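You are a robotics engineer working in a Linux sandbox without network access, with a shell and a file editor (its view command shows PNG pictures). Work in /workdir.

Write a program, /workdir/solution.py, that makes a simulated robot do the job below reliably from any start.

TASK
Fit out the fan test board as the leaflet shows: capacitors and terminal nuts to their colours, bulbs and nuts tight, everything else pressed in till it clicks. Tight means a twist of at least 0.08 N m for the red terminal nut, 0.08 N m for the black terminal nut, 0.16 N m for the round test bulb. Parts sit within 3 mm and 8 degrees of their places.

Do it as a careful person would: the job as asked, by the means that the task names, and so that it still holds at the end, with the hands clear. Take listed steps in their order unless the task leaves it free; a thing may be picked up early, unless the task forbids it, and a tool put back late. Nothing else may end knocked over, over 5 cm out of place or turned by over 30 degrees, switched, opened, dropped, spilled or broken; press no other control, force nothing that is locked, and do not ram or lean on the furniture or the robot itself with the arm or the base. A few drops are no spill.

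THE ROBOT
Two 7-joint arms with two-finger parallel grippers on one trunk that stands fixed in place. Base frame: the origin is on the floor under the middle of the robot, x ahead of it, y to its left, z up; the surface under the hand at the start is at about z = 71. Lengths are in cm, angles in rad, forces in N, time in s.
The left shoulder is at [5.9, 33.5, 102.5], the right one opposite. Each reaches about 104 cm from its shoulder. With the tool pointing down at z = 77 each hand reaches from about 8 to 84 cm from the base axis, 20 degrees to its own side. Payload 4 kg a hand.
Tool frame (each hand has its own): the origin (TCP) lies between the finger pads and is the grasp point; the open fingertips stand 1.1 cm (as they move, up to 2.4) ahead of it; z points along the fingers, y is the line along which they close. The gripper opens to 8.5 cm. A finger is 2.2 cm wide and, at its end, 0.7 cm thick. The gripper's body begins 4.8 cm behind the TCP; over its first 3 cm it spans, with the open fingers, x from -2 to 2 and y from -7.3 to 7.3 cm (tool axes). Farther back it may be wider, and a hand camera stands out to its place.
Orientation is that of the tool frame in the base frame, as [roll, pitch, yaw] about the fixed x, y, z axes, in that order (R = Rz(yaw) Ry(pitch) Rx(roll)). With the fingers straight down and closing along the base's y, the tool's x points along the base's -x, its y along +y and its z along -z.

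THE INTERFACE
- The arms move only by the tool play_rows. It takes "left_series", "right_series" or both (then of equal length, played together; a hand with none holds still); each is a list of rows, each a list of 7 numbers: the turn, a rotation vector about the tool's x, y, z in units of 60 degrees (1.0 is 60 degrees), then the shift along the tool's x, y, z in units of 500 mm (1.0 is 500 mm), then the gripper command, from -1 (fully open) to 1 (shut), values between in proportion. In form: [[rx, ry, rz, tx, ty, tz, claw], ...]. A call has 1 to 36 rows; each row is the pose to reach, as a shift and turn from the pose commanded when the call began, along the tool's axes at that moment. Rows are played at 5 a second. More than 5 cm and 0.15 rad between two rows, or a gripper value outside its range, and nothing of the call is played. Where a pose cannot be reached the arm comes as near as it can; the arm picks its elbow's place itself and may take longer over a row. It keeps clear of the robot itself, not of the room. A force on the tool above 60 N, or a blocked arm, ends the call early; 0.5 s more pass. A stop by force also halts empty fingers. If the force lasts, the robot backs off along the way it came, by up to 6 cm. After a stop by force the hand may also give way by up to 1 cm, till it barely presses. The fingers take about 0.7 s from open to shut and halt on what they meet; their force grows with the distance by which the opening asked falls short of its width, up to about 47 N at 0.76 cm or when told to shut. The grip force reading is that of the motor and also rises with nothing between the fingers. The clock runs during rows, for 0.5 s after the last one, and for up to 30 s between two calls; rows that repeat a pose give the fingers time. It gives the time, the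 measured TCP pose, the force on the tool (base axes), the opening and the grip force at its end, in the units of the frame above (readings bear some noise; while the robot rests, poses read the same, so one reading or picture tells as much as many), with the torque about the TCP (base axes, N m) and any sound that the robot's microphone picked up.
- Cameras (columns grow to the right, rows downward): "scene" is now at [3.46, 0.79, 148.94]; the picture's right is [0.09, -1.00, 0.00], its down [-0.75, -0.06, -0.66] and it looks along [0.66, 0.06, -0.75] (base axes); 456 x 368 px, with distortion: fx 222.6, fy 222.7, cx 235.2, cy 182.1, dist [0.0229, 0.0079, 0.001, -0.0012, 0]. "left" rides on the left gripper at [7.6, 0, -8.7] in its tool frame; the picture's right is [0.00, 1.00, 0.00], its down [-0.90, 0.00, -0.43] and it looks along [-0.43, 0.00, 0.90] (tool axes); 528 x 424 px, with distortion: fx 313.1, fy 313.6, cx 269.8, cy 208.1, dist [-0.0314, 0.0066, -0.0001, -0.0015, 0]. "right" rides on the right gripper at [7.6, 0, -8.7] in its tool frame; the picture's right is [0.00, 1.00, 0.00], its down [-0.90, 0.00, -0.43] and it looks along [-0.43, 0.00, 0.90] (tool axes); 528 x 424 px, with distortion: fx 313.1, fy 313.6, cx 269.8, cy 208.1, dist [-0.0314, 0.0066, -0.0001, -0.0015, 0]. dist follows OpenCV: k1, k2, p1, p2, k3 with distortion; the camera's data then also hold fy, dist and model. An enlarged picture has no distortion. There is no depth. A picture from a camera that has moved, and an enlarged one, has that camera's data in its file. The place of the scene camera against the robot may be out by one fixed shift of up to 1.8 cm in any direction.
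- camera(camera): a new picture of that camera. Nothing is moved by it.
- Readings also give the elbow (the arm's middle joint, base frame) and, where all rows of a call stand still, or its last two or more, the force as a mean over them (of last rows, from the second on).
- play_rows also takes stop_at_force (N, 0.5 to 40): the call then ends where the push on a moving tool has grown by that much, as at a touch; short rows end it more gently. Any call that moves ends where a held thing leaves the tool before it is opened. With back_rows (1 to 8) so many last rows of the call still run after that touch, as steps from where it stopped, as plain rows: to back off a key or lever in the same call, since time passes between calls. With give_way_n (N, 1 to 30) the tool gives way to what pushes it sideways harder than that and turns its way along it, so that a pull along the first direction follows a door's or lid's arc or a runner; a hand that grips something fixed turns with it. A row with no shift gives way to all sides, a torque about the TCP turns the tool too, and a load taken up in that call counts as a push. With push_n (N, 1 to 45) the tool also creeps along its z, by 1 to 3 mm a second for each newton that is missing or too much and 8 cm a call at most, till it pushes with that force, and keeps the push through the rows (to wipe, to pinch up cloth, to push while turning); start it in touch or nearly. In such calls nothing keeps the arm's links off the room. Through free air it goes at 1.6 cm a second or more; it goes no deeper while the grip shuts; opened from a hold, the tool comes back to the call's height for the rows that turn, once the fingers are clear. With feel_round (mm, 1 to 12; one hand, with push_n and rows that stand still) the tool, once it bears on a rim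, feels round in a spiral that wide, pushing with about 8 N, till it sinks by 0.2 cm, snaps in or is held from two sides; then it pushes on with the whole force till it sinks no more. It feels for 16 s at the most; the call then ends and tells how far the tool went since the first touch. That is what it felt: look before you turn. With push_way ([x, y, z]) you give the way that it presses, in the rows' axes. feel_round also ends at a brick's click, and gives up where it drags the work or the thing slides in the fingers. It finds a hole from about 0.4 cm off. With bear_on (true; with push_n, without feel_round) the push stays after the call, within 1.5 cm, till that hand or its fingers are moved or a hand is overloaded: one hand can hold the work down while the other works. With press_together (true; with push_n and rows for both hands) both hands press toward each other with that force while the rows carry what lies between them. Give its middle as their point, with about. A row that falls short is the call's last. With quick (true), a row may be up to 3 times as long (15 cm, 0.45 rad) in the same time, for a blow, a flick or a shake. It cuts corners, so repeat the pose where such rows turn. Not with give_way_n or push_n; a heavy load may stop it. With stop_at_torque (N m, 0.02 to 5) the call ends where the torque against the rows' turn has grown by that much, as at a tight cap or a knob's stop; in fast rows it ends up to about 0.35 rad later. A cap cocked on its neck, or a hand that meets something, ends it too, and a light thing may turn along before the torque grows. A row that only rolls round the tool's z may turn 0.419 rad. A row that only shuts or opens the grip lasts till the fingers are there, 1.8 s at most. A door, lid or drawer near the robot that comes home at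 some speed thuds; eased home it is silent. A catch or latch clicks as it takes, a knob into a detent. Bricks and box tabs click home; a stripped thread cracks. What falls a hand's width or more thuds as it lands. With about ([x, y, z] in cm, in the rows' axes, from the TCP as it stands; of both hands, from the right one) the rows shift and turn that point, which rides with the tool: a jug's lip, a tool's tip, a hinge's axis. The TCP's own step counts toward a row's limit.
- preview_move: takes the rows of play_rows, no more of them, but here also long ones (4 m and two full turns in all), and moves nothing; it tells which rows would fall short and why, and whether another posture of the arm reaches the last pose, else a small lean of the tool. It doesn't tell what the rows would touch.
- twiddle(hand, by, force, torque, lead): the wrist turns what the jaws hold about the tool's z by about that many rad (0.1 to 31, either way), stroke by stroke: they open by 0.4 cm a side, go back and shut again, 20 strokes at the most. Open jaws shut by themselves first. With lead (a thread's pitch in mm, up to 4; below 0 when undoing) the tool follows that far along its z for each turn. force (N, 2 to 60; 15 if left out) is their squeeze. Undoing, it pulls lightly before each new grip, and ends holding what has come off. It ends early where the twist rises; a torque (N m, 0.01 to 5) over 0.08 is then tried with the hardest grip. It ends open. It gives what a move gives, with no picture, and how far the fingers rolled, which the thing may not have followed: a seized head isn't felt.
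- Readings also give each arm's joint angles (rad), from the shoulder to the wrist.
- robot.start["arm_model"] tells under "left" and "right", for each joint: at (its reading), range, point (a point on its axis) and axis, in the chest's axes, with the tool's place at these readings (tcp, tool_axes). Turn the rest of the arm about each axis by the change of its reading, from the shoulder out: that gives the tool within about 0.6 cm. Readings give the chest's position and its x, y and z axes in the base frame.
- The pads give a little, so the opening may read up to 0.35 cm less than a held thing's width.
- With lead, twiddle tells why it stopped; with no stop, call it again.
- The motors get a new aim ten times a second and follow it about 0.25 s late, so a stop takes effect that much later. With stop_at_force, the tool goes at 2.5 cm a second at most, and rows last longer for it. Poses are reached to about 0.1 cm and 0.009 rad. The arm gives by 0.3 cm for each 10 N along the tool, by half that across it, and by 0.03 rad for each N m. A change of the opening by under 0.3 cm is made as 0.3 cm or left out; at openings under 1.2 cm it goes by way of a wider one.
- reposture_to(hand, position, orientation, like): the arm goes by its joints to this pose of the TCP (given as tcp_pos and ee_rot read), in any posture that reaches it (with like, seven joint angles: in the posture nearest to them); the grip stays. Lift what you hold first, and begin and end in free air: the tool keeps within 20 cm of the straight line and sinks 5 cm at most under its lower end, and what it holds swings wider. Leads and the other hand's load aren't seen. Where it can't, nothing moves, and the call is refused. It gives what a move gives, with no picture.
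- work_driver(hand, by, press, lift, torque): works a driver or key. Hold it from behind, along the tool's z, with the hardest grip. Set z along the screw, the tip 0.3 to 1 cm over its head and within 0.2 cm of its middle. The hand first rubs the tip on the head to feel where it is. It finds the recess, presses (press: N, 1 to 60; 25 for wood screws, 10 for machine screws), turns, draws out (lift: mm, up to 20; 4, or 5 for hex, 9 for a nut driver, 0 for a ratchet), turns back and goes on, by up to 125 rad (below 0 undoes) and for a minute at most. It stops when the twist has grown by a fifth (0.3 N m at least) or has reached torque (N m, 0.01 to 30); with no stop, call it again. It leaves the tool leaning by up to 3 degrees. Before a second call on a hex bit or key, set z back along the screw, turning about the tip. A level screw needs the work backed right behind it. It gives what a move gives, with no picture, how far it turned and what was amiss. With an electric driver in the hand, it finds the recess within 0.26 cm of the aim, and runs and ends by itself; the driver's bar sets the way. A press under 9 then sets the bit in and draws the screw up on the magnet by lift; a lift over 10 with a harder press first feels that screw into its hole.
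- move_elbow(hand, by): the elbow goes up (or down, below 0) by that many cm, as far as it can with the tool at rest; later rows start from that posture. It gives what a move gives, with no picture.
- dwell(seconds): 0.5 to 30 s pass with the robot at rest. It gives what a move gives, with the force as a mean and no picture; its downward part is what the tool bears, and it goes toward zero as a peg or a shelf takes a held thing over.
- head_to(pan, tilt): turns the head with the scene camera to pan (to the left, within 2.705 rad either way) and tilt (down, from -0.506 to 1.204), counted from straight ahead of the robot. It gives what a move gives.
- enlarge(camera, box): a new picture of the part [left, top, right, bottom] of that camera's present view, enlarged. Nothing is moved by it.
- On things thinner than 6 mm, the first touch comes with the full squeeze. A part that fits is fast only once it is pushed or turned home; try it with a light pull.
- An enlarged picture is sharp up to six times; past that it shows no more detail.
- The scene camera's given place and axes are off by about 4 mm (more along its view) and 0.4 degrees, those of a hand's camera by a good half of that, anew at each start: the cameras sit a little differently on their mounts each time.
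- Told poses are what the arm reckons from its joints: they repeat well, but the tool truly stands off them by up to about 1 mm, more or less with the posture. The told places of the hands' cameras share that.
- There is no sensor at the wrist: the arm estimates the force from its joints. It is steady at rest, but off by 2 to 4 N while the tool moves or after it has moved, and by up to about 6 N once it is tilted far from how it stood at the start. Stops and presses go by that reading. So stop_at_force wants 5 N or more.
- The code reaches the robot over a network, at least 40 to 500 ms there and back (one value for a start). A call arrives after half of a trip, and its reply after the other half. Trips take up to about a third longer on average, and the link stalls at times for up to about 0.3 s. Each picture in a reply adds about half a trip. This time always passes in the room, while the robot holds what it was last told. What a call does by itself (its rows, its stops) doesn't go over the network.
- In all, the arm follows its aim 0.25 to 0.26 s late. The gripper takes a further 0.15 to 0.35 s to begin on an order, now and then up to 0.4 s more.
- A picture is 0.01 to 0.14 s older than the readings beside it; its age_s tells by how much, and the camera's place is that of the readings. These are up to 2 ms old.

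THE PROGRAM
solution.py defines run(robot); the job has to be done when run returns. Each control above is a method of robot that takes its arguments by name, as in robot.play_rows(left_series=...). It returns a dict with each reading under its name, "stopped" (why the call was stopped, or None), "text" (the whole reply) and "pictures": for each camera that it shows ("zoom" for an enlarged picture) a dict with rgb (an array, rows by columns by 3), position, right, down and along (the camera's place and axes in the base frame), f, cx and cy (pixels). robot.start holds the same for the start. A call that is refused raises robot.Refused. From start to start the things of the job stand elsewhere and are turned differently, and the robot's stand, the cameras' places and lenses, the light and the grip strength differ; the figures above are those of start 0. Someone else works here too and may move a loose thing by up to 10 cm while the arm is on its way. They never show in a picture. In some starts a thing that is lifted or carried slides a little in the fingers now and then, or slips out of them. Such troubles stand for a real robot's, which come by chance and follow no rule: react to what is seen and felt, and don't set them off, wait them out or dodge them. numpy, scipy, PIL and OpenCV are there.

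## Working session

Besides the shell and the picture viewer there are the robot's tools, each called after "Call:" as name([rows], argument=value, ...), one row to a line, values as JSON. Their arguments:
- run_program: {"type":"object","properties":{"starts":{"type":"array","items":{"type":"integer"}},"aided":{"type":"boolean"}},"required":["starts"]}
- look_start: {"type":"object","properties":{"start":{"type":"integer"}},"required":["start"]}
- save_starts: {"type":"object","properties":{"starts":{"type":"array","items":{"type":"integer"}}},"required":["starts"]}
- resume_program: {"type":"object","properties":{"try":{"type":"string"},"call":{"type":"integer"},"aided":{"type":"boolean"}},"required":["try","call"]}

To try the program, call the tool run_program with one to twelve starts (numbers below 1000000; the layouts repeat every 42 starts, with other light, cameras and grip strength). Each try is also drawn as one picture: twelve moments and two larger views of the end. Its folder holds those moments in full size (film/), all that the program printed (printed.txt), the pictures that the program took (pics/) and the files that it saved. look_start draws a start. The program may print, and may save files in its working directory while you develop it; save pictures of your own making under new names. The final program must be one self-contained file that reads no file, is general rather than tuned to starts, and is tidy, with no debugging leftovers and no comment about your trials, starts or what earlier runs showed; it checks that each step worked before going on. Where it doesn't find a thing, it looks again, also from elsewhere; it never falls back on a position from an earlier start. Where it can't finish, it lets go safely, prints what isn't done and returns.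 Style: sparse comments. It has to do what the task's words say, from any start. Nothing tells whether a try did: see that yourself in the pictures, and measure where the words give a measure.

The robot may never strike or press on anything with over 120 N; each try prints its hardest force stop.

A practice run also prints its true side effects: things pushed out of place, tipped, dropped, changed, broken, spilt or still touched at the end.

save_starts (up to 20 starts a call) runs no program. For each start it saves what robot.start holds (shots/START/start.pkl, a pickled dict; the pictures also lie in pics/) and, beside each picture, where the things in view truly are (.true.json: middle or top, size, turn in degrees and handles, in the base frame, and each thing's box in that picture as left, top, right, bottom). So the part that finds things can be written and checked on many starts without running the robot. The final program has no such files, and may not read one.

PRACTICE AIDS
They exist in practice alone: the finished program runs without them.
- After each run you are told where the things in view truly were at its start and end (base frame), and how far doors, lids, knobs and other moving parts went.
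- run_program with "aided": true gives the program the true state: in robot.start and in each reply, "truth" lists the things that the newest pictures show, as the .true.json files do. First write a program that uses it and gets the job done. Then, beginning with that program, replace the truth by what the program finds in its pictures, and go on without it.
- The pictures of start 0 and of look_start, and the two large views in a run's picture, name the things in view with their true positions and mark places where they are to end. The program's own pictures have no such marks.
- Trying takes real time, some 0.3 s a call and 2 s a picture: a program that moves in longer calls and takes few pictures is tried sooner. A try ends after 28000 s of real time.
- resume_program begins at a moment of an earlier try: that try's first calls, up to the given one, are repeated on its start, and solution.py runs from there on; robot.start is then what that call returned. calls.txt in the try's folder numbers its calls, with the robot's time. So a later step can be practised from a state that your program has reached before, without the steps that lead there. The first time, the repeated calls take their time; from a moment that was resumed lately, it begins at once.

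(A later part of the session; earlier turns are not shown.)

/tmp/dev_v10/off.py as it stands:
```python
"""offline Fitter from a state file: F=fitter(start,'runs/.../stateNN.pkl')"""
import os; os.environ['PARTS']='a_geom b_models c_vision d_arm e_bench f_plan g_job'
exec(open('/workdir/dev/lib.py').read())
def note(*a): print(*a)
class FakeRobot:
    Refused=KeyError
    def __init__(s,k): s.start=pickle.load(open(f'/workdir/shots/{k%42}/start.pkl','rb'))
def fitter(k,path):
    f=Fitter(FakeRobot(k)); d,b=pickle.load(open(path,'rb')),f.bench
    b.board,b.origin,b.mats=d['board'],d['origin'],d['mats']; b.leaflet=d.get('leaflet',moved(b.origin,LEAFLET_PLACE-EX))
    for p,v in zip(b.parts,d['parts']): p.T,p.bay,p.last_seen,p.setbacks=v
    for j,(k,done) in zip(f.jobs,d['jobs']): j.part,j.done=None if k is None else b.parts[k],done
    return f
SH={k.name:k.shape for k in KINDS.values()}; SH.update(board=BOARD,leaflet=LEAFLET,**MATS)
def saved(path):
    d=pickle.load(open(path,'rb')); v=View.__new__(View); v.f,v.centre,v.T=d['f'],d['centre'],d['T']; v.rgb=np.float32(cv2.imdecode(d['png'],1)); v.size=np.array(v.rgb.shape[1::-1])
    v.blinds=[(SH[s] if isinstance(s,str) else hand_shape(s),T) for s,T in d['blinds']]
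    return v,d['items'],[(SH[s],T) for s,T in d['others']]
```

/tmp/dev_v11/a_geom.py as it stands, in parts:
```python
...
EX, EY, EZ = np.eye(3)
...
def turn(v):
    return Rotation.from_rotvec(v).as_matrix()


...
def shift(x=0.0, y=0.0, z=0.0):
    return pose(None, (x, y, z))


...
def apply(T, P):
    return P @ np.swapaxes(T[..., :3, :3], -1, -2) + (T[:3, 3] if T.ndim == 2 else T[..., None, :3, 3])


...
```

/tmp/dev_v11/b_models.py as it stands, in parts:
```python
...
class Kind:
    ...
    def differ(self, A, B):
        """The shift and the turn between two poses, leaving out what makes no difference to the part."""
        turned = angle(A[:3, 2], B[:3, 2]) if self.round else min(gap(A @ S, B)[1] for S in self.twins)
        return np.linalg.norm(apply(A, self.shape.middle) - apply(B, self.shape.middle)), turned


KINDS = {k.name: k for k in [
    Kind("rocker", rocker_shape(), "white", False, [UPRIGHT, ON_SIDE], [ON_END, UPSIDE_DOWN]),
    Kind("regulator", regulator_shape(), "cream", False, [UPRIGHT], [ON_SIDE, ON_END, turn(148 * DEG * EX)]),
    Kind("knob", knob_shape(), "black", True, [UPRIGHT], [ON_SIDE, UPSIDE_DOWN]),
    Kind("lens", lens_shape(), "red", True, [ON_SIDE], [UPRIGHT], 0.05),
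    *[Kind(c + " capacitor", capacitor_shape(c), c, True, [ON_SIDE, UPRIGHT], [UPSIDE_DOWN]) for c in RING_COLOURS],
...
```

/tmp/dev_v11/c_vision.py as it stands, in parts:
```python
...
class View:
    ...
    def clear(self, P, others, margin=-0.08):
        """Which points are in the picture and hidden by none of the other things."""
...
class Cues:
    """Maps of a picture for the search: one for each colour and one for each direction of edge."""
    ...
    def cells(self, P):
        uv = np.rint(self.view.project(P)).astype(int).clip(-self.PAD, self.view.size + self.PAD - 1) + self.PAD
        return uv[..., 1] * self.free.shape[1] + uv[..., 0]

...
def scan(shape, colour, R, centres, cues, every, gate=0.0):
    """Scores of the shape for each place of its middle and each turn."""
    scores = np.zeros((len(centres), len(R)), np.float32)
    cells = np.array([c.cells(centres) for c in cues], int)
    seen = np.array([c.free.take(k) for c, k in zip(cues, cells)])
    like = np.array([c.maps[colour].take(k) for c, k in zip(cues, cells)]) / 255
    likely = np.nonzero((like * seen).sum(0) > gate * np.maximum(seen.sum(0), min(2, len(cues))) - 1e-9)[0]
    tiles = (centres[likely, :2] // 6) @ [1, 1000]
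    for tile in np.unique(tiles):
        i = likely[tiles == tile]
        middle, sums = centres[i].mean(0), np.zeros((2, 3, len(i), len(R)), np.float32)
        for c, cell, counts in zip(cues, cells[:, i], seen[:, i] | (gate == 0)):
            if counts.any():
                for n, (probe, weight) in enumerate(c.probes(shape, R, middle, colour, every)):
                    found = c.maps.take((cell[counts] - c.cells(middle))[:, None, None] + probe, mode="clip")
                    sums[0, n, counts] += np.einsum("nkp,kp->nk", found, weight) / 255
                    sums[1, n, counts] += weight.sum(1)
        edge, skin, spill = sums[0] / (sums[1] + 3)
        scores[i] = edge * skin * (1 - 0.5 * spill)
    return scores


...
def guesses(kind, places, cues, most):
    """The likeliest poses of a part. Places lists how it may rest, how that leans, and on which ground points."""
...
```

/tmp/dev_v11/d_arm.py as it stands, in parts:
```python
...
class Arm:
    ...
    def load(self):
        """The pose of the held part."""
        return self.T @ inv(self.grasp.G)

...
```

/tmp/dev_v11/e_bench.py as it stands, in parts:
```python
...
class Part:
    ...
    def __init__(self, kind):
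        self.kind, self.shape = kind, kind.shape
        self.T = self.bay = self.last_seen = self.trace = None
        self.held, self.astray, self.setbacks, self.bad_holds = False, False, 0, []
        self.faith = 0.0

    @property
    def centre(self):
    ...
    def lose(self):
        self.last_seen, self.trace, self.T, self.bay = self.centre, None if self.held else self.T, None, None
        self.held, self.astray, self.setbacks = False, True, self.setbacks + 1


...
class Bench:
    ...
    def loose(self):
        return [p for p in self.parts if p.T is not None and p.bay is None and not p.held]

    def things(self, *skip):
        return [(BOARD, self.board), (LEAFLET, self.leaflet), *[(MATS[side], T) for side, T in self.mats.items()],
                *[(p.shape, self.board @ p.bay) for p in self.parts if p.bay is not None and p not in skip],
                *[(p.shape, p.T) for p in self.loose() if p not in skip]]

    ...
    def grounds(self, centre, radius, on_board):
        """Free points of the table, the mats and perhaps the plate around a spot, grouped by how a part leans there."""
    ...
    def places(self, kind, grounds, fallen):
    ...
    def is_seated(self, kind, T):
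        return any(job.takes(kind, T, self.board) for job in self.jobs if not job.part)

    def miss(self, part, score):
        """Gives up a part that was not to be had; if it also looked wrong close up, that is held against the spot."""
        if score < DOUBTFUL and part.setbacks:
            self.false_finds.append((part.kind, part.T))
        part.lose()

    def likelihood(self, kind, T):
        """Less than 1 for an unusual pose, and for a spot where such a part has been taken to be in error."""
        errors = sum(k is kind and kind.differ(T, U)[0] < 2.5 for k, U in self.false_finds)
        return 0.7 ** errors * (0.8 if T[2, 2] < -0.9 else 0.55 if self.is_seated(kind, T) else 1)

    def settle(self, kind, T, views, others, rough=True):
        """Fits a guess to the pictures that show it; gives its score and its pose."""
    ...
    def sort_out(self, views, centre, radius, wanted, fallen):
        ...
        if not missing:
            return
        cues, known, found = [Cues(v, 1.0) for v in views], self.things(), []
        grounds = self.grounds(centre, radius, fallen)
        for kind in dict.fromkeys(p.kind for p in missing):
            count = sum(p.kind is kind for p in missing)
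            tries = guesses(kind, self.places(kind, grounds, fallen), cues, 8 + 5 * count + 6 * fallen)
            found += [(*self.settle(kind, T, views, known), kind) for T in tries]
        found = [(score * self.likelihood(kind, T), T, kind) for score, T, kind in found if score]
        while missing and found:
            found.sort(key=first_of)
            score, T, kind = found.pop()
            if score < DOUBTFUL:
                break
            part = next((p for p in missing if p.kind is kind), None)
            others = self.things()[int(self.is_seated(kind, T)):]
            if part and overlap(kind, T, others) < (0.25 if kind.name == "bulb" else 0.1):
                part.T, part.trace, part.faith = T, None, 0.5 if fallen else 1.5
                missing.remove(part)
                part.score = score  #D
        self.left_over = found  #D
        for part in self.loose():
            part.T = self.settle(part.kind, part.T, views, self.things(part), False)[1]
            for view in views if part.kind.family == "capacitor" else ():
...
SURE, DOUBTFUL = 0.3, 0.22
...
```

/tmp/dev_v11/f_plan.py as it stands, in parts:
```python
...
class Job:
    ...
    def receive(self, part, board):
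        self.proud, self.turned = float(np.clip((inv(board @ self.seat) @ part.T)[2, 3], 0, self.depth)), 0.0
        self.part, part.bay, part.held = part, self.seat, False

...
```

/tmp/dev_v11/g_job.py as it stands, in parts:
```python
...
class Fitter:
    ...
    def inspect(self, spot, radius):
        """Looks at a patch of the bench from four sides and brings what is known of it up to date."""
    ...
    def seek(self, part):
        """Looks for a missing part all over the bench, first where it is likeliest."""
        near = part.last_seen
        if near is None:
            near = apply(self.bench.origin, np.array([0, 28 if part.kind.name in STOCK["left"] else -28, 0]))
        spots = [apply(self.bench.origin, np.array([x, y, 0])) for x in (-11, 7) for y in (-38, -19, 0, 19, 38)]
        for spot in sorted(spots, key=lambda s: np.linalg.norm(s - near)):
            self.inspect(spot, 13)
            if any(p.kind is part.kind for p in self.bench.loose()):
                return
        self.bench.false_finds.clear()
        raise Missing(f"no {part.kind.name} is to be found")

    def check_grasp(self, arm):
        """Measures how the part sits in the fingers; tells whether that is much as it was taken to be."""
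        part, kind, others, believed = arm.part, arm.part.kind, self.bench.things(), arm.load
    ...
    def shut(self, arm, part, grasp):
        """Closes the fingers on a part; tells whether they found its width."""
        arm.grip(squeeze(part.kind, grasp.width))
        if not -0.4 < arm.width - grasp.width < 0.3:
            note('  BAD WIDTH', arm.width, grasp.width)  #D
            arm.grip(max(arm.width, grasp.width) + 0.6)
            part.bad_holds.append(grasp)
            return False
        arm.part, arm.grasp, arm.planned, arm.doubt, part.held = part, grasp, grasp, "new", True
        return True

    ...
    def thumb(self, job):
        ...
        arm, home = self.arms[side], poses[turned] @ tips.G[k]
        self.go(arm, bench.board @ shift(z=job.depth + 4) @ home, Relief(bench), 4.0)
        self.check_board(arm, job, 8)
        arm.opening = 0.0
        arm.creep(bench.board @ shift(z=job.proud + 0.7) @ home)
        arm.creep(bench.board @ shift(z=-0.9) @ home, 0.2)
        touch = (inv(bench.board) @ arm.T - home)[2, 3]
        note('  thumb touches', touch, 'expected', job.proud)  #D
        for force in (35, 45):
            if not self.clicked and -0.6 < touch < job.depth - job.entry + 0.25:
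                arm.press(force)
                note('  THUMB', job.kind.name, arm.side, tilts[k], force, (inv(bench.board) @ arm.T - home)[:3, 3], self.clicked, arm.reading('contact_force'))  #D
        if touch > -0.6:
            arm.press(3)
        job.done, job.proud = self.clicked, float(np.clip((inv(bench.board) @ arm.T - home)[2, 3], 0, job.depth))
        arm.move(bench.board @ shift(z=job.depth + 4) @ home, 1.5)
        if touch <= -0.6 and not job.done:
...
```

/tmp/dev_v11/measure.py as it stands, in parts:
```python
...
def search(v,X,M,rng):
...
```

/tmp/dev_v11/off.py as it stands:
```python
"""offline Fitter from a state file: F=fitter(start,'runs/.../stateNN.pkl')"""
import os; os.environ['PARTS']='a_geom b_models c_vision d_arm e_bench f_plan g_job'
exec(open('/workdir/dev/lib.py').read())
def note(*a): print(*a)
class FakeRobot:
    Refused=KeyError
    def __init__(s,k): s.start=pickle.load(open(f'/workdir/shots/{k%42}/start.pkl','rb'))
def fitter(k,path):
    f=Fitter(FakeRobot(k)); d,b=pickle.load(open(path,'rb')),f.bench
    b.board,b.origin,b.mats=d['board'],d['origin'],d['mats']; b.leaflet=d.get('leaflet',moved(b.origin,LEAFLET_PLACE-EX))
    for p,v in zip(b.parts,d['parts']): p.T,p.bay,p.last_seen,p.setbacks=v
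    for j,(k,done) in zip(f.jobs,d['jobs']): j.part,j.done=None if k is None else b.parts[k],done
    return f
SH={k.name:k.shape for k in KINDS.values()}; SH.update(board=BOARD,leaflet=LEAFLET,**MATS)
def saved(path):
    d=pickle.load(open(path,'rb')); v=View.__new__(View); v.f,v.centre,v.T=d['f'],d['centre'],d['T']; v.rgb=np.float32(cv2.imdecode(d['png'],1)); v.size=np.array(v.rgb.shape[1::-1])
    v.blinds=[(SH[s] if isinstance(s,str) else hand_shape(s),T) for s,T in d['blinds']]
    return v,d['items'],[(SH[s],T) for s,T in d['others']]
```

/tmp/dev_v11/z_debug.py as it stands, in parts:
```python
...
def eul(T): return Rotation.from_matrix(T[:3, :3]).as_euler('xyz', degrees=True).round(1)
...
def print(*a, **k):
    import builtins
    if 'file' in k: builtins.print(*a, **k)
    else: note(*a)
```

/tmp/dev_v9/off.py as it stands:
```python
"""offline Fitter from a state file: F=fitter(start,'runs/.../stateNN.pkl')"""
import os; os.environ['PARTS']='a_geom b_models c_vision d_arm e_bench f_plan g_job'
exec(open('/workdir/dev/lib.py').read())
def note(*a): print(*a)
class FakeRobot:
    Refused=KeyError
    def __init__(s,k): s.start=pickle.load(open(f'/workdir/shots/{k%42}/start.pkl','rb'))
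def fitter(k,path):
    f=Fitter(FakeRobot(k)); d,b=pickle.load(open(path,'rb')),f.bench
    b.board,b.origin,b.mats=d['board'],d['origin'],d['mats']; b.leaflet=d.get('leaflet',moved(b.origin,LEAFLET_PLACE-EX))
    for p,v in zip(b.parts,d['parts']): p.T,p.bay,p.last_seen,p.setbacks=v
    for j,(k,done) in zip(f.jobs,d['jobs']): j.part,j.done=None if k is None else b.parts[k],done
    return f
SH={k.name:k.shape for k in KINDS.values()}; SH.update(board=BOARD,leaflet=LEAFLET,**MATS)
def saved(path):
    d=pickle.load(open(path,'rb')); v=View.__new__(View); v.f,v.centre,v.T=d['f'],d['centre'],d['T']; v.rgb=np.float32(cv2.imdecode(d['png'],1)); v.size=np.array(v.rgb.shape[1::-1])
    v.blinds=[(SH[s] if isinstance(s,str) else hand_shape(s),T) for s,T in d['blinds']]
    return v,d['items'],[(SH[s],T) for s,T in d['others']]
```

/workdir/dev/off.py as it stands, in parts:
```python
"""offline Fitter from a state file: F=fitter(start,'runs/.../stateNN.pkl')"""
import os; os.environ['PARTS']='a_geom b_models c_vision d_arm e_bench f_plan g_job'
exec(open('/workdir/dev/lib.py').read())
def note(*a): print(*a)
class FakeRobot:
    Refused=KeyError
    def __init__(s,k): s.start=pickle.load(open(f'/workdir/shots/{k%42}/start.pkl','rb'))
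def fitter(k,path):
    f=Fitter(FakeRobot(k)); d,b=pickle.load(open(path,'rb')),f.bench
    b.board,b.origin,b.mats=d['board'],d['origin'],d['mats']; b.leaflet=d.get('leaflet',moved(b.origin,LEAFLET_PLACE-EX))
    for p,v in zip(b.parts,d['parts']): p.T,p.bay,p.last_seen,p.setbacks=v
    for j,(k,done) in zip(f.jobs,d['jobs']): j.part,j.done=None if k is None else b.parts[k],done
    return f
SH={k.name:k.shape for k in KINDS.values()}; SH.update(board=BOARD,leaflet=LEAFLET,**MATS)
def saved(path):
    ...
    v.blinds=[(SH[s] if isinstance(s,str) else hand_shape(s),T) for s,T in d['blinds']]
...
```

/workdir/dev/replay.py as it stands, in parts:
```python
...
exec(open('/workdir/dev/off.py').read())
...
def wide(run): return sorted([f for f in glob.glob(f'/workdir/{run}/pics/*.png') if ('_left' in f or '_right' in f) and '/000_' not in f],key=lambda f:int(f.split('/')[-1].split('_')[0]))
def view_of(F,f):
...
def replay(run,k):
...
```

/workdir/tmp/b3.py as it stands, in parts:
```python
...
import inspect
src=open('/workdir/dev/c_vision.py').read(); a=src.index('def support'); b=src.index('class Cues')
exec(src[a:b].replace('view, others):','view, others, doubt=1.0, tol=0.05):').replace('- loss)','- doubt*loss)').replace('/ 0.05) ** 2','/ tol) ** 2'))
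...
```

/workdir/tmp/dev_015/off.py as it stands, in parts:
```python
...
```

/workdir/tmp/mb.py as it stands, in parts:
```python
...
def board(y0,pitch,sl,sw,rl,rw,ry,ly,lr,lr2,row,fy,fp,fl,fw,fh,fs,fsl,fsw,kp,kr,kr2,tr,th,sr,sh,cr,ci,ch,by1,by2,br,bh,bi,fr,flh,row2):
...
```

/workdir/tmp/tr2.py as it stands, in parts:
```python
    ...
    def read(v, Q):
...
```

```bash
cd /workdir; python3 - <<'E'
import glob
fs=sorted(glob.glob('runs/032_start41/pics/*.json'),key=lambda f:int(f.split('/')[-1].split('_')[0]))[3:]
a=[l.split() for l in open('runs/032_start41/calls.txt')]
k=0; t0=0; out=[]
for x in a:
    t=float(x[1]); s=f"{t-t0:.1f}"; t0=t
    if x[3] in('camera','enlarge'):
        s=f"\n[call {x[0]} t={t} pic {fs[k].split('/')[-1][:-5]}]"; k+=1
    out.append(s)
txt=' '.join(out).split('\n')
import re
for l in txt:
    m=re.search(r'pic (\d+)',l)
    if m and int(m.group(1)) in (88,95,100,136,143,149,184,252,259,262,266,287,294,298,318,324,328,361,397,404,407,412,448,454,491,497,533,539,559,565,585,591,623,629,661,696,702,708): print(l)
E
grep -h "stops so far" -r runs/03*/log.txt | head -2; grep -l "force" runs/0[23]*/log.txt | head; grep -h -E "^ *[0-9.]+ .*(60 N|force on)" runs/0[23]*/mycalls.txt | cut -c1-330 | head
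```

```text
[call 72 t=159.0 pic 088_zoom] 0.9 0.9 3.0 2.3 2.2 
[call 78 t=168.5 pic 095_zoom] 1.8 1.5 1.7 
[call 82 t=173.7 pic 100_zoom] 2.5 2.1 2.3 2.2 1.5 4.8 
[call 113 t=235.5 pic 136_zoom] 0.9 1.6 3.1 2.2 2.3 
[call 119 t=245.7 pic 143_zoom] 1.4 1.5 5.8 4.5 
[call 124 t=259.0 pic 149_zoom] 2.6 2.2 2.3 2.2 1.5 5.0 
[call 155 t=317.2 pic 184_zoom] 0.9 0.9 3.3 2.2 2.3 1.2 1.5 6.9 2.9 
[call 218 t=434.7 pic 252_zoom] 1.0 0.8 2.6 9.7 2.3 
[call 224 t=451.2 pic 259_zoom] 2.4 2.3 
[call 227 t=456.0 pic 262_zoom] 1.8 1.5 1.7 
[call 231 t=461.2 pic 266_zoom] 2.6 2.1 2.2 1.0 2.3 1.4 3.3 
[call 251 t=490.3 pic 287_zoom] 0.9 0.9 2.9 2.3 2.2 
[call 257 t=499.7 pic 294_zoom] 1.8 1.4 1.8 
[call 261 t=504.8 pic 298_zoom] 2.6 2.2 2.3 2.2 1.5 4.9 
[call 280 t=535.4 pic 318_zoom] 1.0 0.8 3.5 2.3 2.2 
[call 286 t=545.4 pic 324_zoom] 1.8 1.4 1.8 
[call 290 t=550.5 pic 328_zoom] 2.6 2.5 2.2 2.2 1.5 5.4 
[call 321 t=611.8 pic 361_zoom] 1.0 1.0 3.2 2.3 2.2 1.6 1.4 6.1 5.5 
[call 355 t=679.9 pic 397_zoom] 0.9 0.9 3.0 17.2 2.3 
[call 361 t=704.3 pic 404_zoom] 2.4 2.2 
[call 364 t=709.1 pic 407_zoom] 1.8 1.5 5.5 4.8 
[call 369 t=722.8 pic 412_zoom] 2.6 2.3 2.2 1.7 2.3 1.4 3.7 
[call 403 t=782.8 pic 448_zoom] 1.0 0.8 2.4 2.9 2.3 
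[call 409 t=792.4 pic 454_zoom] 2.3 2.3 1.2 1.5 10.9 6.5 
[call 444 t=866.3 pic 491_zoom] 1.0 0.8 2.1 3.0 2.3 
[call 450 t=875.7 pic 497_zoom] 2.3 2.3 1.7 1.4 3.5 6.8 
[call 485 t=936.3 pic 533_zoom] 1.1 0.9 3.3 10.4 2.3 
[call 491 t=954.4 pic 539_zoom] 2.4 2.2 1.7 1.5 5.9 4.6 
[call 510 t=990.4 pic 559_zoom] 1.0 0.8 2.3 3.5 2.2 
[call 516 t=1000.4 pic 565_zoom] 2.4 2.2 2.1 1.5 1.2 6.1 
[call 535 t=1032.9 pic 585_zoom] 0.9 0.9 2.4 6.3 2.2 
[call 541 t=1045.8 pic 591_zoom] 2.4 2.3 1.7 1.5 1.1 3.5 
[call 572 t=1107.2 pic 623_zoom] 1.0 1.0 2.2 8.7 2.2 
[call 578 t=1122.5 pic 629_zoom] 2.3 2.3 1.7 1.4 5.5 3.9 
[call 609 t=1184.5 pic 661_zoom] 0.9 0.9 3.2 2.3 2.2 2.0 1.5 4.3 3.7 
[call 643 t=1245.7 pic 696_zoom] 0.9 0.9 3.2 2.3 2.2 
[call 649 t=1255.4 pic 702_zoom] 1.8 1.4 0.9 1.5 
[call 654 t=1261.2 pic 708_zoom] 2.5 2.1 2.3 2.2 1.5 3.9 4.2 
runs/020_start11/log.txt
runs/021_start3/log.txt
runs/021_start5/log.txt
runs/022_start54/log.txt
runs/022_start56/log.txt
runs/023_start20/log.txt
runs/023_start30/log.txt
runs/026_start110/log.txt
runs/026_start71/log.txt
runs/029_start126/log.txt
  135.4 play_rows {'right_series': 13, 'stop_at_force': 8} p [60.55, -1.41, 78.99] F [0.1, 1.3, 0.8] M [0.04, 0.1, 0.15] w 4.0 46.1 q [0.452, 1.018, -0.18, 1.059, 0.188, 1.082, 0.929] stopped in row 12 (right hand): the force on the tool changed by as much as was asked; the commanded pose now  
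  193.6 play_rows {'left_series': 13, 'stop_at_force': 8} p [60.35, -5.78, 78.99] F [-0.6, 1.7, 3.2] M [-0.26, 0.05, -0.01] w 2.2 46.7 q [0.689, 1.086, 0.199, 0.888, -0.195, 1.164, -0.515] stopped in row 11 (left hand): the force on the tool changed by as much as was asked; the commanded pose now l 
  207.7 play_rows {'left_series': 10, 'stop_at_force': 8} p [60.46, -5.84, 80.4] F [-1.5, 1.5, 3.1] M [-0.22, -0.25, -0.11] w 0.0 37.7 q [0.684, 1.093, 0.194, 0.824, -0.182, 1.241, -0.529] stopped in row 7 (left hand): the force on the tool changed by as much as was asked; the commanded pose now li 
  267.1 play_rows {'left_series': 14, 'stop_at_force': 8} p [60.37, -10.05, 78.78] F [-0.6, 1.4, 2.4] M [-0.15, -0.03, -0.09] w 2.2 47.1 q [0.747, 1.185, 0.255, 0.672, -0.229, 1.297, -0.592] stopped in row 13 (left hand): the force on the tool changed by as much as was asked; the commanded pose now l 
  326.6 play_rows {'left_series': 14, 'stop_at_force': 8} p [59.72, -14.29, 78.96] F [0.7, 1.9, 0.4] M [-0.3, 0.05, -0.02] w 2.2 47.2 q [0.908, 1.086, 0.274, 0.939, -0.066, 0.941, -0.77] stopped in row 14 (left hand): the force on the tool changed by as much as was asked; the commanded pose now l 
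  362.4 play_rows {'right_series': 13, 'stop_at_force': 8} p [60.52, 10.14, 78.48] F [-0.3, 0.7, -0.1] M [-0.11, 0.06, 0.2] w 4.39 46.4 q [0.572, 1.225, -0.377, 0.635, 0.374, 1.319, -0.806] stopped in row 13 (right hand): the force on the tool changed by as much as was asked; the commanded pose now  
  412.8 play_rows {'left_series': 9, 'stop_at_force': 8} p [60.51, 10.08, 81.49] F [-1.0, 1.8, 5.4] M [-0.22, -0.16, -0.03] w 0.0 37.2 q [0.377, 0.887, -0.037, 1.244, 0.033, 1.014, 0.634] stopped in row 8 (left hand): the force on the tool changed by as much as was asked; the commanded pose now li 
  549.8 play_rows {'left_series': 15, 'stop_at_force': 8} p [67.67, -1.32, 80.56] F [-0.8, 1.0, 3.0] M [-0.16, -0.16, 0.17] w 2.39 46.5 q [0.209, 1.171, -0.59, 0.817, 0.328, 1.121, 1.012] stopped in row 14 (left hand): the force on the tool changed by as much as was asked; the commanded pose now l 
  588.5 play_rows {'right_series': 15, 'stop_at_force': 8} p [68.09, -7.05, 80.99] F [-0.6, 3.0, 1.0] M [-0.02, -0.17, 0.29] w 2.39 46.8 q [0.068, 1.162, -0.258, 0.824, -0.321, 1.236, -1.37] stopped in row 11 (right hand): the force on the tool changed by as much as was asked; the commanded pose now  
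  668.0 play_rows {'left_series': 15, 'stop_at_force': 8} p [67.5, -9.89, 81.5] F [-0.8, 0.5, 2.9] M [0.06, -0.01, 0.04] w 2.36 47.3 q [0.361, 1.246, -0.86, 0.717, 0.836, 1.175, -0.11] stopped in row 11 (left hand): the force on the tool changed by as much as was asked; the commanded pose now l 
```

View /workdir/tmp/a.png

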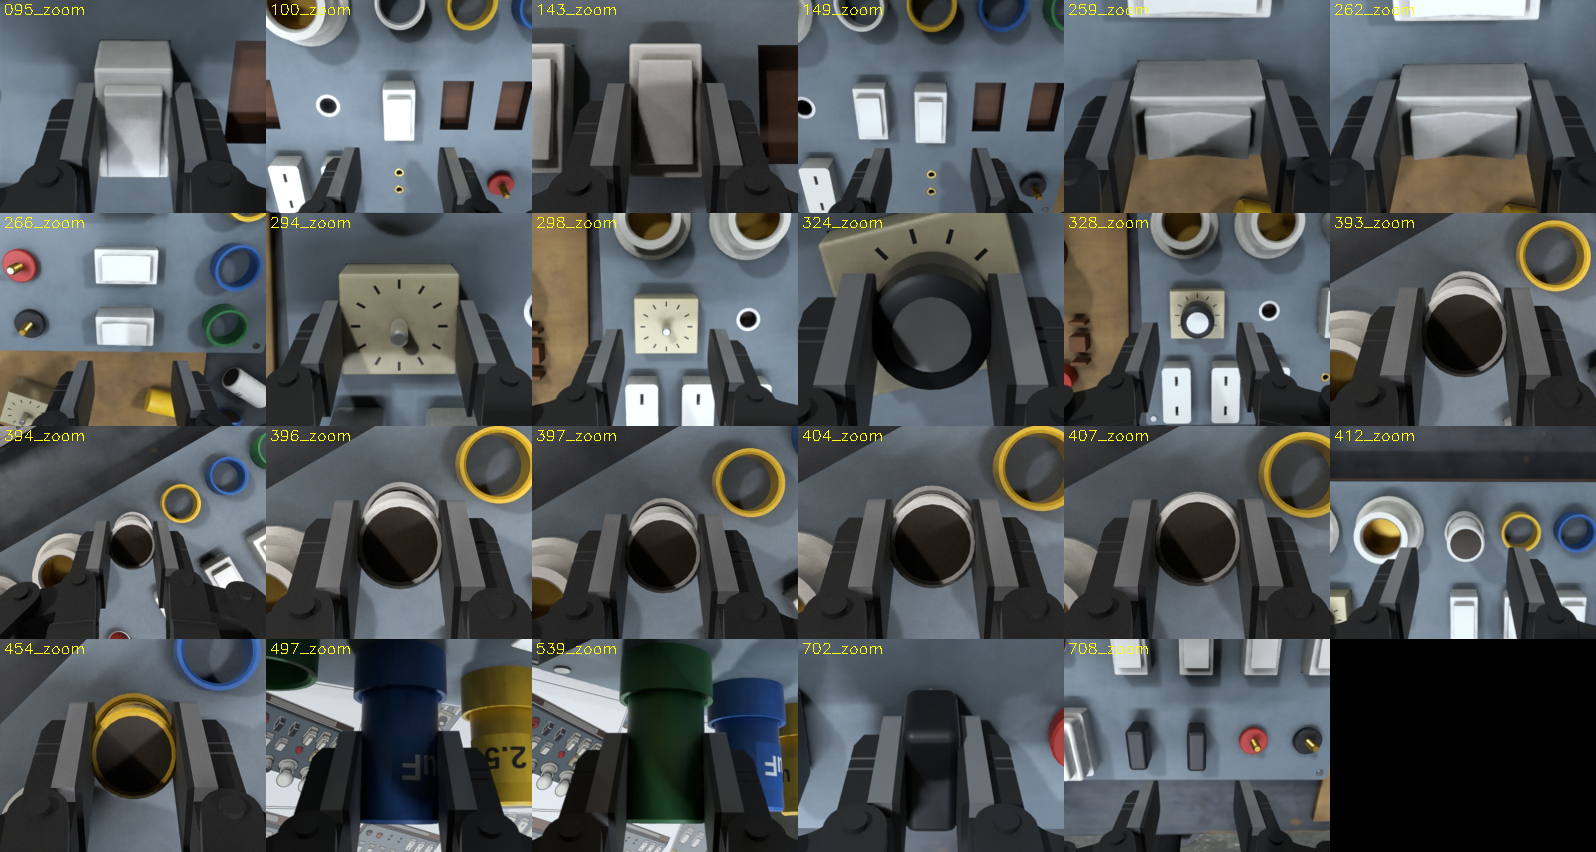

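```bash
cd /workdir; rm -rf /tmp/dev_v11b; cp -r dev /tmp/dev_v11b; ls runs/0{27,28,29,30,31,34}_*/dbg/*inspect*.pkl 2>/dev/null | wc -l; grep -h " inspect " runs/0{27,28,29,30,31}_*/log.txt | wc -l; ls tmp | tr '\n' ' '; grep -n "class Job" -A48 dev/f_plan.py
```

```text
356
88
a.png b.png b1.py b2.py b3.py bulbs.pkl cand0.pkl cand1.pkl col.py dd0.pkl dd1.pkl dev_015 dev_018 ends.py err.py errs.pkl exp.py exp1.py f.txt failed.py feat.pkl final_v11.py fusefelt.py g2.py hand.py held.py insp.py insp2.py insp3.py land_gap_bulb_2.pkl land_gap_bulb_6.pkl land_gap_fuse_1.pkl land_gap_lens_2.pkl land_gap_lens_3.pkl land_gap_lens_4.pkl land_gap_lens_5.pkl land_gap_lens_6.pkl land_gap_lens_7.pkl land_gap_link_0.pkl land_gap_link_1.pkl land_gap_link_2.pkl land_gap_link_3.pkl land_gap_link_5.pkl land_gap_link_6.pkl land_gap_link_7.pkl land_gap_nut_2.pkl land_gap_nut_4.pkl land_mat_capacitor_0.pkl land_mat_fuse_7.pkl land_mat_knob_7.pkl land_mat_lens_6.pkl land_mat_link_0.pkl land_mat_link_1.pkl land_mat_link_4.pkl land_mat_link_5.pkl land_plate_bulb_0.pkl land_plate_bulb_4.pkl land_plate_bulb_6.pkl land_plate_bulb_8.pkl land_plate_capacitor_2.pkl land_plate_fuse_1.pkl land_plate_fuse_10.pkl land_plate_fuse_2.pkl land_plate_fuse_5.pkl land_plate_fuse_6.pkl land_plate_fuse_7.pkl land_plate_fuse_8.pkl land_plate_knob_11.pkl land_plate_lens_10.pkl land_plate_lens_4.pkl land_plate_lens_5.pkl land_plate_lens_7.pkl land_plate_link_0.pkl land_plate_link_1.pkl land_plate_link_6.pkl land_plate_link_7.pkl land_plate_link_8.pkl land_plate_link_9.pkl land_plate_nut_0.pkl land_plate_nut_10.pkl land_plate_nut_3.pkl land_plate_nut_5.pkl land_plate_nut_7.pkl land_plate_rocker_5.pkl land_wall_bulb_0.pkl land_wall_bulb_1.pkl land_wall_bulb_7.pkl land_wall_capacitor_2.pkl land_wall_fuse_0.pkl land_wall_fuse_4.pkl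 land_wall_knob_5.pkl land_wall_link_2.pkl land_wall_link_3.pkl land_wall_link_4.pkl land_wall_link_5.pkl land_wall_link_7.pkl leaf.py leafcost.py lint.py m1.py m2.py mb.py mh.py mp.py n1.py o1.txt o2.txt old_fit.py ov.py pairs.py pairs2.py pick.py pk0.pkl pk1.pkl pp.py r38.py r38b.py ratio.pkl ratio.py raw.py res.pkl res0.pkl res1.pkl s38.pkl sag.py sel.txt sh.py slid0.pkl slid1.pkl slides.py solution_015.py state70.pkl surv.py t1.py t10.py t11.py t12.py t13.py t14.py t15.py t16.py t17.py t2.py t3.py t4.py t5.py t6.py t7.py t8.py t9.py t_board.py t_board2.py t_land.py t_land2.py t_leaf.py t_leaf2.py t_mat.py t_path.py t_slid.py t_white.py t_white2.py tr.py tr2.py u1.py u2.py u3.py u4.py v0.py v1.py v10.py v11.py v2.py v3.py v4.py v5.py v6.py v7.py v8.py v9.py v_slid.py w1.py w2.py wide.pkl wide.py wide2.py widths.py x1.py x2.py x3.py x4.py x5.py 505:class Job:
506-    """A place on the board and its kind of part.
507-
508-    The heights are those of the part's foot: when it is home, when it meets the rim, how far below the rim it has
509-    surely entered, and how far above home it has surely been caught. A thread has a pitch, and a run in rad."""
510-
511-    def __init__(self, name, x, y, home, rim, entry, catch, pitch=0.0, run=0.0):
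512-        self.kind, self.seat, self.pitch, self.run = KINDS[name], shift(x, y, home), pitch, run
513-        self.depth, self.entry, self.catch = rim - home, entry, catch
514-        self.part, self.done, self.proud, self.turned = None, False, 0.0, 0.0
515-
516-    def takes(self, kind, T, board):
517-        """Whether a part at this pose stands in this place."""
518-        T = inv(board @ self.seat) @ T
519-        return kind is self.kind and np.hypot(*T[:2, 3]) < 0.6 and -0.6 < T[2, 3] < self.depth + 0.6 and T[2, 2] > 0.9
520-
521-    def receive(self, part, board):
522-        self.proud, self.turned = float(np.clip((inv(board @ self.seat) @ part.T)[2, 3], 0, self.depth)), 0.0
523-        self.part, part.bay, part.held = part, self.seat, False
524-
525-    def __str__(self):
526-        return f"{self.kind.name} at ({self.seat[0, 3]:.1f}, {self.seat[1, 3]:.1f}) on the board"
527-
528-
529-def jobs():
530-    """The steps of the leaflet, in order."""
531-    return [*[Job("rocker", 0, y, -1.1, 0, 0.3, -0.1) for y in BAYS],
532-            Job("regulator", 0, 11.2, -1.1, 0, 0.3, -0.1),
533-            Job("knob", 0, 11.2, 1.6, 2.7, 0.5, -0.3),
534-            Job("lens", 0, 5, -1.0, 0, 0.45, -0.3),
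535-            *[Job(c + " capacitor", ROW, y, 0.1, 1.4, 0.5, 0.0) for c, y in zip(RING_COLOURS, BAYS)],
536-            *[Job("fuse", -ROW, y, 1.4, 2.5, 0.3, 0.1) for y in FUSE_BAYS],
537-            *[Job("link", -ROW, y, 0.25, 1.3, 0.5, -0.3) for y in BAYS[:2]],
538-            *[Job(c + " nut", -ROW, y, 0.55, 1.8, 0.3, 0.35, 0.12, 35) for c, y in TERMINALS.items()],
539-            *[Job("bulb", ROW, y, 0.8, 2.95, 0.85, 0.35, 0.36, 17) for y in SOCKETS]]
```

```bash
cd /workdir; cat > tmp/r38c.py <<'E'
exec(open('/workdir/dev/replay.py').read())
def fresh():
    F=fitter(38,'/workdir/tmp/s38.pkl'); b=F.bench
    for a,v in zip(F.arms,pickle.load(open('/workdir/tmp/s38.pkl','rb'))['arms']): a.mount,a.balance,a.nominal=v; a.rise=lambda r:None
    for k,(p,j) in enumerate(zip(b.parts,F.jobs)):
        if k<15 and k!=5: p.T=b.board@j.seat; j.receive(p,b.board); j.done=True
    b.parts[5].lose(); b.parts[15].lose(); return F,b
W={int(f.split('/')[-1].split('_')[0]):f for f in wide('runs/032_start38')}
for first,spot in ((771,(-11,0)),(789,(-11,19)),(781,(7,19)),(763,(7,0))):
    F,b=fresh(); F.queue=[f for n,f in W.items() if n>=first]; F.view_from=lambda *a,**k:view_of(F,F.queue.pop(0))
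    views=[view_of(F,f) for f in F.queue[:4]]
    t=time.time(); F.inspect(apply(b.origin,np.array([*spot,0])),13); print('t',time.time()-t)
    for p in (b.parts[5],b.parts[15]):
        if p.T is not None: print('   ',p.kind.name,p.centre,getattr(p,'score',None),eul(p.T))
    print('   ',[(round(float(s),2),k.name,apply(T,k.shape.middle).round(1).tolist()) for s,T,k in b.left_over[::-1][:8]])
    T=pickle.load(open('/workdir/tmp/s38.pkl','rb'))['parts'][15][0]
    print('    true link',b.settle(KINDS['link'],T,views,b.things(b.parts[5],b.parts[15]))[0])
E
python3 tmp/r38c.py
```

```text
  board moved [ 0.04 -0.16  0.  ] [-0. -0. -0.]
inspect [44.55 -0.86 71.  ] missing ['link']
t 4.207615613937378
    knob [40.11 11.43 72.32] 0.3539115802917925 [ 86.6  -0.  109.7]
    [(0.2, 'knob', [47.6, 5.6, 76.5]), (0.2, 'knob', [40.1, 11.5, 72.0]), (0.19, 'knob', [32.6, 5.4, 72.1]), (0.19, 'knob', [49.5, 5.6, 76.3]), (0.19, 'knob', [32.8, 6.3, 72.0]), (0.19, 'knob', [47.8, 5.6, 76.3]), (0.19, 'knob', [32.8, -2.6, 71.9]), (0.18, 'link', [39.5, 11.4, 71.6])]
    true link 0.31316256892592537
  mat left 0.7250393227524689 0 [0. 0.]
inspect [44.55 18.14 71.  ] missing ['link']
t 4.472809076309204
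    knob [39.89 11.66 72.02] 0.30894558054681165 [ 90.2   0.  -71.4]
    [(0.2, 'knob', [39.9, 12.4, 72.1]), (0.19, 'link', [39.2, 12.2, 72.5]), (0.18, 'knob', [32.8, 18.0, 71.9]), (0.18, 'knob', [32.8, 19.6, 71.9]), (0.18, 'knob', [39.8, 12.0, 71.8]), (0.17, 'knob', [48.5, 10.2, 76.6]), (0.17, 'knob', [47.1, 10.2, 76.5]), (0.17, 'link', [33.0, 18.8, 72.5])]
    true link 0.2932382725266742
  mat left 0.7037698119180513 0 [0. 0.]
inspect [62.55 18.14 71.  ] missing ['knob']
t 4.413740158081055
    link [60.02 18.48 71.2 ] 0.24066714365021108 [88.6 -1.1  0.3]
    [(0.15, 'link', [49.6, 15.2, 72.6]), (0.14, 'link', [52.2, 15.2, 72.6]), (0.14, 'knob', [49.4, 10.2, 76.5]), (0.14, 'knob', [60.4, 18.1, 71.8]), (0.13, 'knob', [64.0, 21.8, 72.1]), (0.13, 'knob', [50.9, 12.4, 76.4]), (0.13, 'knob', [66.2, 12.0, 76.8]), (0.13, 'link', [56.5, 15.3, 72.7])]
    true link 0.32547557576606434
  board moved [ 0.04 -0.18 -0.01] [-0. -0. -0.]
inspect [62.55 -0.86 71.  ] missing ['knob', 'link']
t 3.9629032611846924
    [(0.18, 'link', [50.2, 11.2, 77.2]), (0.17, 'link', [50.0, 11.3, 77.1]), (0.16, 'knob', [50.9, 11.7, 76.4]), (0.16, 'link', [49.3, -1.5, 76.5]), (0.15, 'knob', [49.8, -1.7, 76.5]), (0.15, 'knob', [50.8, 3.6, 76.2]), (0.14, 'knob', [50.9, 7.6, 76.3]), (0.14, 'knob', [49.8, -1.7, 76.5])]
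    true link 0.28217187358056184
```

```bash
cd /workdir; cat > tmp/r38d.py <<'E'
exec(open('/workdir/tmp/r38c.py').read().split("for first,spot in")[0])
import collections
for first,spot in ((771,(-11,0)),(789,(-11,19)),(1519,(-16,12)),(1535,(-16,12)),(258,(-17,-9))):
    F,b=fresh(); views=[view_of(F,f) for n,f in W.items() if n>=first][:4] if 0 else [view_of(F,f) for f in [f for n,f in W.items() if n>=first][:4]]
    c=apply(b.origin,np.array([*spot,0])); c[2]=71
    cues=[Cues(v,1.0) for v in views]; grounds=b.grounds(c,13,True)
    for name,T0 in (('link',pickle.load(open('/workdir/tmp/s38.pkl','rb'))['parts'][15][0]),('knob',shift(39.05,-1.44,71.04))):
        kind=KINDS[name]; t=time.time(); G=guesses(kind,b.places(kind,grounds,True),cues,80)
        sc=lambda T:float(scan(kind.shape,kind.colour,T[None,:3,:3],apply(T,kind.shape.middle)[None],cues,3,0)[0,0])
        rank=[k for k,T in enumerate(G) if np.all(np.less(kind.differ(T,T0),(0.7,0.3)))]
        print(first,name,'rank',rank[:3],'true scan',round(sc(T0),3),'top',[round(sc(T),3) for T in G[:40:6]],round(time.time()-t,1))
E
python3 tmp/r38d.py; cat tmp/insp3.py | head -40
```

```text
771 link rank [0] true scan 0.186 top [0.212, 0.113, 0.103, 0.113, 0.114, 0.101, 0.118] 1.6
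771 knob rank [] true scan 0.364 top [0.231, 0.152, 0.139, 0.129, 0.129, 0.117, 0.109] 0.6
789 link rank [0] true scan 0.215 top [0.208, 0.129, 0.117, 0.103, 0.099, 0.096, 0.099] 1.6
789 knob rank [] true scan 0.267 top [0.331, 0.192, 0.131, 0.14, 0.113, 0.123, 0.127] 0.7
1519 link rank [0] true scan 0.214 top [0.208, 0.104, 0.105, 0.098, 0.092, 0.101, 0.107] 1.5
1519 knob rank [0] true scan 0.263 top [0.256, 0.153, 0.137, 0.115, 0.126, 0.092, 0.102] 0.7
1535 link rank [0] true scan 0.209 top [0.202, 0.107, 0.075, 0.112, 0.113, 0.106, 0.107] 1.4
1535 knob rank [1] true scan 0.263 top [0.237, 0.156, 0.142, 0.091, 0.11, 0.113, 0.102] 0.7
258 link rank [] true scan 0.162 top [0.135, 0.119, 0.11, 0.1, 0.099, 0.092, 0.099] 1.3
258 knob rank [3] true scan 0.335 top [0.146, 0.129, 0.109, 0.093, 0.091, 0.099, 0.092] 0.6
__name__='x'
exec(open('/workdir/tmp/insp.py').read())
import re
ims=[]
for run,t,k in [('029_start140','0767.4','rocker'),('026_start68','0626.1','fuse'),('026_start68','0663.0','rocker'),('026_start72','0479.7','fuse'),('026_start68','2631.0','white capacitor')]:
    l=[x for x in open(f'/workdir/runs/{run}/log.txt') if x.split()[0]==str(float(t)) and ' inspect ' in x]
    spot=np.array([float(x) for x in re.search(r'\[([^\]]*)\]',l[0]).group(1).split()]); print(l[0].strip()[:150])
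    b,views=load(run,t); g=Part(KINDS[k]); b.parts=[p for p in b.parts if p.T is not None]+[g]
    b.sort_out(views,spot,13,KINDS,True); row=[]
    if g.T is None: continue
    print(g.score,g.T[2,:3].round(2),apply(inv(b.board),g.centre).round(1),[round(float(judge(g.shape,g.T,[v],b.things(g),g.kind.colour)),2) for v in views])
    for v in views:
        im=np.uint8(v.rgb[...,::-1].clip(0,255)); c=v.project(g.centre); z=cv2.resize(cv2.getRectSubPix(im,(110,90),tuple(map(float,c))),None,fx=3,fy=3,interpolation=cv2.INTER_CUBIC)
        P,M,role,_=g.shape.contour(apply(inv(g.T),v.eye))
        for q in v.project(apply(g.T,P[role>1])): cv2.circle(z,tuple(int(x) for x in (q-c)*3+(165,135)),1,(0,0,255),-1)
        row.append(z)
    ims.append(np.hstack(row))
cv2.imwrite('tmp/a.png',np.vstack(ims))
```

```bash
cd /workdir; cat tmp/insp.py; python3 - <<'E'
import re
def sub(f,a,b):
    s=open(f).read(); assert s.count(a)==1,(f,a,s.count(a)); open(f,'w').write(s.replace(a,b))
sub('dev/c_vision.py','''    """Scores of the shape for each place of its middle and each turn."""
''','''    """Scores of the shape for each turn and each place of its middle; gate is how much of its colour has to be near."""
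''')
sub('dev/c_vision.py','''    like = np.array([c.maps[colour].take(k) for c, k in zip(cues, cells)]) / 255
''','''    around = centres + np.array([0 * EX, EX, EY, -EX, -EY])[:, None]
    like = np.array([c.maps[colour].take(c.cells(around)).max(0) for c in cues]) / 255
''')
sub('dev/e_bench.py','''        self.faith = 0.0

''','''        self.faith, self.handled = 0.0, False

''')
sub('dev/e_bench.py','''        if score < DOUBTFUL and part.setbacks:
            self.false_finds.append((part.kind, part.T))
        part.lose()
''','''        is_false, last_seen = score < DOUBTFUL and part.setbacks, part.last_seen
        if is_false:
            self.false_finds.append((part.kind, part.T))
        part.lose()
        if is_false and last_seen is not None:
            part.last_seen = last_seen
''')
sub('dev/e_bench.py','''        return 0.7 ** errors * (0.8 if T[2, 2] < -0.9 else 0.55 if self.is_seated(kind, T) else 1)
''','''        handled = any(p.handled for p in self.parts if p.kind is kind and p.bay is None)
        toppled = T[2, 2] < (-0.9 if handled else min(rest[2, 2] for rest in kind.usual) - 0.6)
        return 0.7 ** errors * (0.8 if toppled else 0.55 if self.is_seated(kind, T) else 1)

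    def least_score(self, kind):
        """What it takes for a find to be believed; each false one asks for more."""
        return min(SURE, DOUBTFUL + 0.04 * sum(k is kind for k, _ in self.false_finds))
''')
sub('dev/e_bench.py','''        found = [(score * self.likelihood(kind, T), T, kind) for score, T, kind in found if score]
        while missing and found:
            found.sort(key=first_of)
            score, T, kind = found.pop()
            if score < DOUBTFUL:
                break
            part = next((p for p in missing if p.kind is kind), None)
''','''        found = [(score * self.likelihood(kind, T), T, kind) for score, T, kind in found if score]
        for score, T, kind in sorted(found, key=first_of, reverse=True):
            part = next((p for p in missing if p.kind is kind and score > self.least_score(kind)), None)
''')
sub('dev/g_job.py','''        arm.part, arm.grasp, arm.planned, arm.doubt, part.held = part, grasp, grasp, "new", True
''','''        arm.part, arm.grasp, arm.planned, arm.doubt = part, grasp, grasp, "new"
        part.held = part.handled = True
''')
sub('dev/g_job.py','''        self.bench.false_finds.clear()
''','''        self.bench.false_finds.clear()
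        for alike in self.bench.loose():
            if alike.kind.colour == part.kind.colour:  # it may be the missing part, taken for another
                alike.lose()
''')
sub('dev/g_job.py','for force in (35, 45):','for force in (35, 40, 45):')
E
sed -n 150,178p dev/e_bench.py; sed -n 655,712p dev/g_job.py
```

```text
exec(open('/workdir/dev/off.py').read())
import glob,time,sys
def load(run,t):
    fs=sorted(glob.glob(f'/workdir/runs/{run}/dbg/{t}_*inspect.pkl')); vs=[saved(f) for f in fs]; items=vs[0][1]
    b=Bench(jobs()); d=pickle.load(open(sorted(glob.glob(f'/workdir/runs/{run}/dbg/state*.pkl'))[0],'rb'))
    b.origin=d['origin']; b.leaflet=moved(b.origin,LEAFLET_PLACE-EX); used=set()
    for n,T in items:
        if n=='board': b.board=T
        elif n in ('left','right'): b.mats[n]=T
        elif n!='leaflet':
            p=next(p for p in b.parts if p.kind.name==n and p not in used); used.add(p); p.T=T
            j=next((j for j in b.jobs if not j.part and j.takes(p.kind,T,b.board)),None)
            if j: j.receive(p,b.board)
    return b,[v[0] for v in vs]
if __name__=='__main__':
    b,views=load('029_start136','1139.4'); t=time.time()
    miss=[p for p in b.parts if p.T is None]
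    b.sort_out(views,np.array([63.12,-2.17,71]),13,KINDS,True)
    print(time.time()-t,[(p.kind.name,None if p.T is None else (apply(inv(b.board),p.centre).round(2),p.T[2,:3].round(2),p.score)) for p in miss])
    print([(round(s,2),apply(inv(b.board)@T,k.shape.middle).round(1)) for s,T,k in b.left_over[::-1][:6]])
            score, T = self.settle(part.kind, part.T, views, self.things(part), False)
            if score is not None:
                part.last_seen, part.T = part.centre, T if score > SURE else None
        missing = [p for p in self.parts if p.T is None and p.bay is None and not p.held and p.kind.name in wanted]
        if not missing:
            return
        cues, known, found = [Cues(v, 1.0) for v in views], self.things(), []
        grounds = self.grounds(centre, radius, fallen)
        for kind in dict.fromkeys(p.kind for p in missing):
            count = sum(p.kind is kind for p in missing)
            tries = guesses(kind, self.places(kind, grounds, fallen), cues, 8 + 5 * count + 6 * fallen)
            found += [(*self.settle(kind, T, views, known), kind) for T in tries]
        found = [(score * self.likelihood(kind, T), T, kind) for score, T, kind in found if score]
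        for score, T, kind in sorted(found, key=first_of, reverse=True):
            part = next((p for p in missing if p.kind is kind and score > self.least_score(kind)), None)
            others = self.things()[int(self.is_seated(kind, T)):]
            if part and overlap(kind, T, others) < (0.25 if kind.name == "bulb" else 0.1):
                part.T, part.trace, part.faith = T, None, 0.5 if fallen else 1.5
                missing.remove(part)
                part.score = score  #D
        self.left_over = found  #D
        for part in self.loose():
            part.T = self.settle(part.kind, part.T, views, self.things(part), False)[1]
            for view in views if part.kind.family == "capacitor" else ():
                part.T = right_way_round(part, part.T, view, self.things(part))


SURE, DOUBTFUL = 0.3, 0.22
CLOSE_UP = (0.2, 0.14, 0.1, 0.07, 0.05)
                if part.T is not None:
                    part.lose()

    def work(self, job):
        checkpoint(self, job)  #D
        self.readings["clicked"] = False
        deadline = self.readings["time"] + 900
        for attempt in range(8):
            try:
                if job.part is None:
                    self.bring(job)
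                for step in (self.screw if job.pitch else self.thumb, self.tug):
                    if not job.done:
                        step(job)
            except Missing as setback:
                return print(setback)
            except TROUBLE:
                note('SETBACK', sys.exc_info()[1] if isinstance(sys.exc_info()[1], Setback) else traceback.format_exc())  #D
                with contextlib.suppress(*TROUBLE):
                    self.recover(job, attempt % 2 == 1)
            if job.done or self.readings["time"] > deadline:
                return

    def stand_back(self):
        """Puts down whatever is held and takes the hands clear."""
        for arm in self.arms:
            with contextlib.suppress(*TROUBLE):
                if arm.part:
                    self.put_aside(arm)
            with contextlib.suppress(*TROUBLE):
                arm.rise(Relief(self.bench))
                arm.opening = arm.opening if arm.part else 8.5
                arm.park(Relief(self.bench))

    def run(self):
        try:
            self.take_stock()
            regulator = next(job for job in self.jobs if job.kind.name == "regulator")
            for job in self.jobs + self.jobs:
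                if skip(job): continue  #D
                if not job.done and (job.kind.name != "knob" or regulator.part):
                    self.work(job)
        except Setback as setback:
            print(setback)
        checkpoint(self, None)  #D
        if self.bench.board is not None:
            self.stand_back()
        for job in self.jobs:
            if not job.done:
                print("Not done:", job)


def run(robot):
    begin(robot)  #D
    Fitter(robot).run()
```

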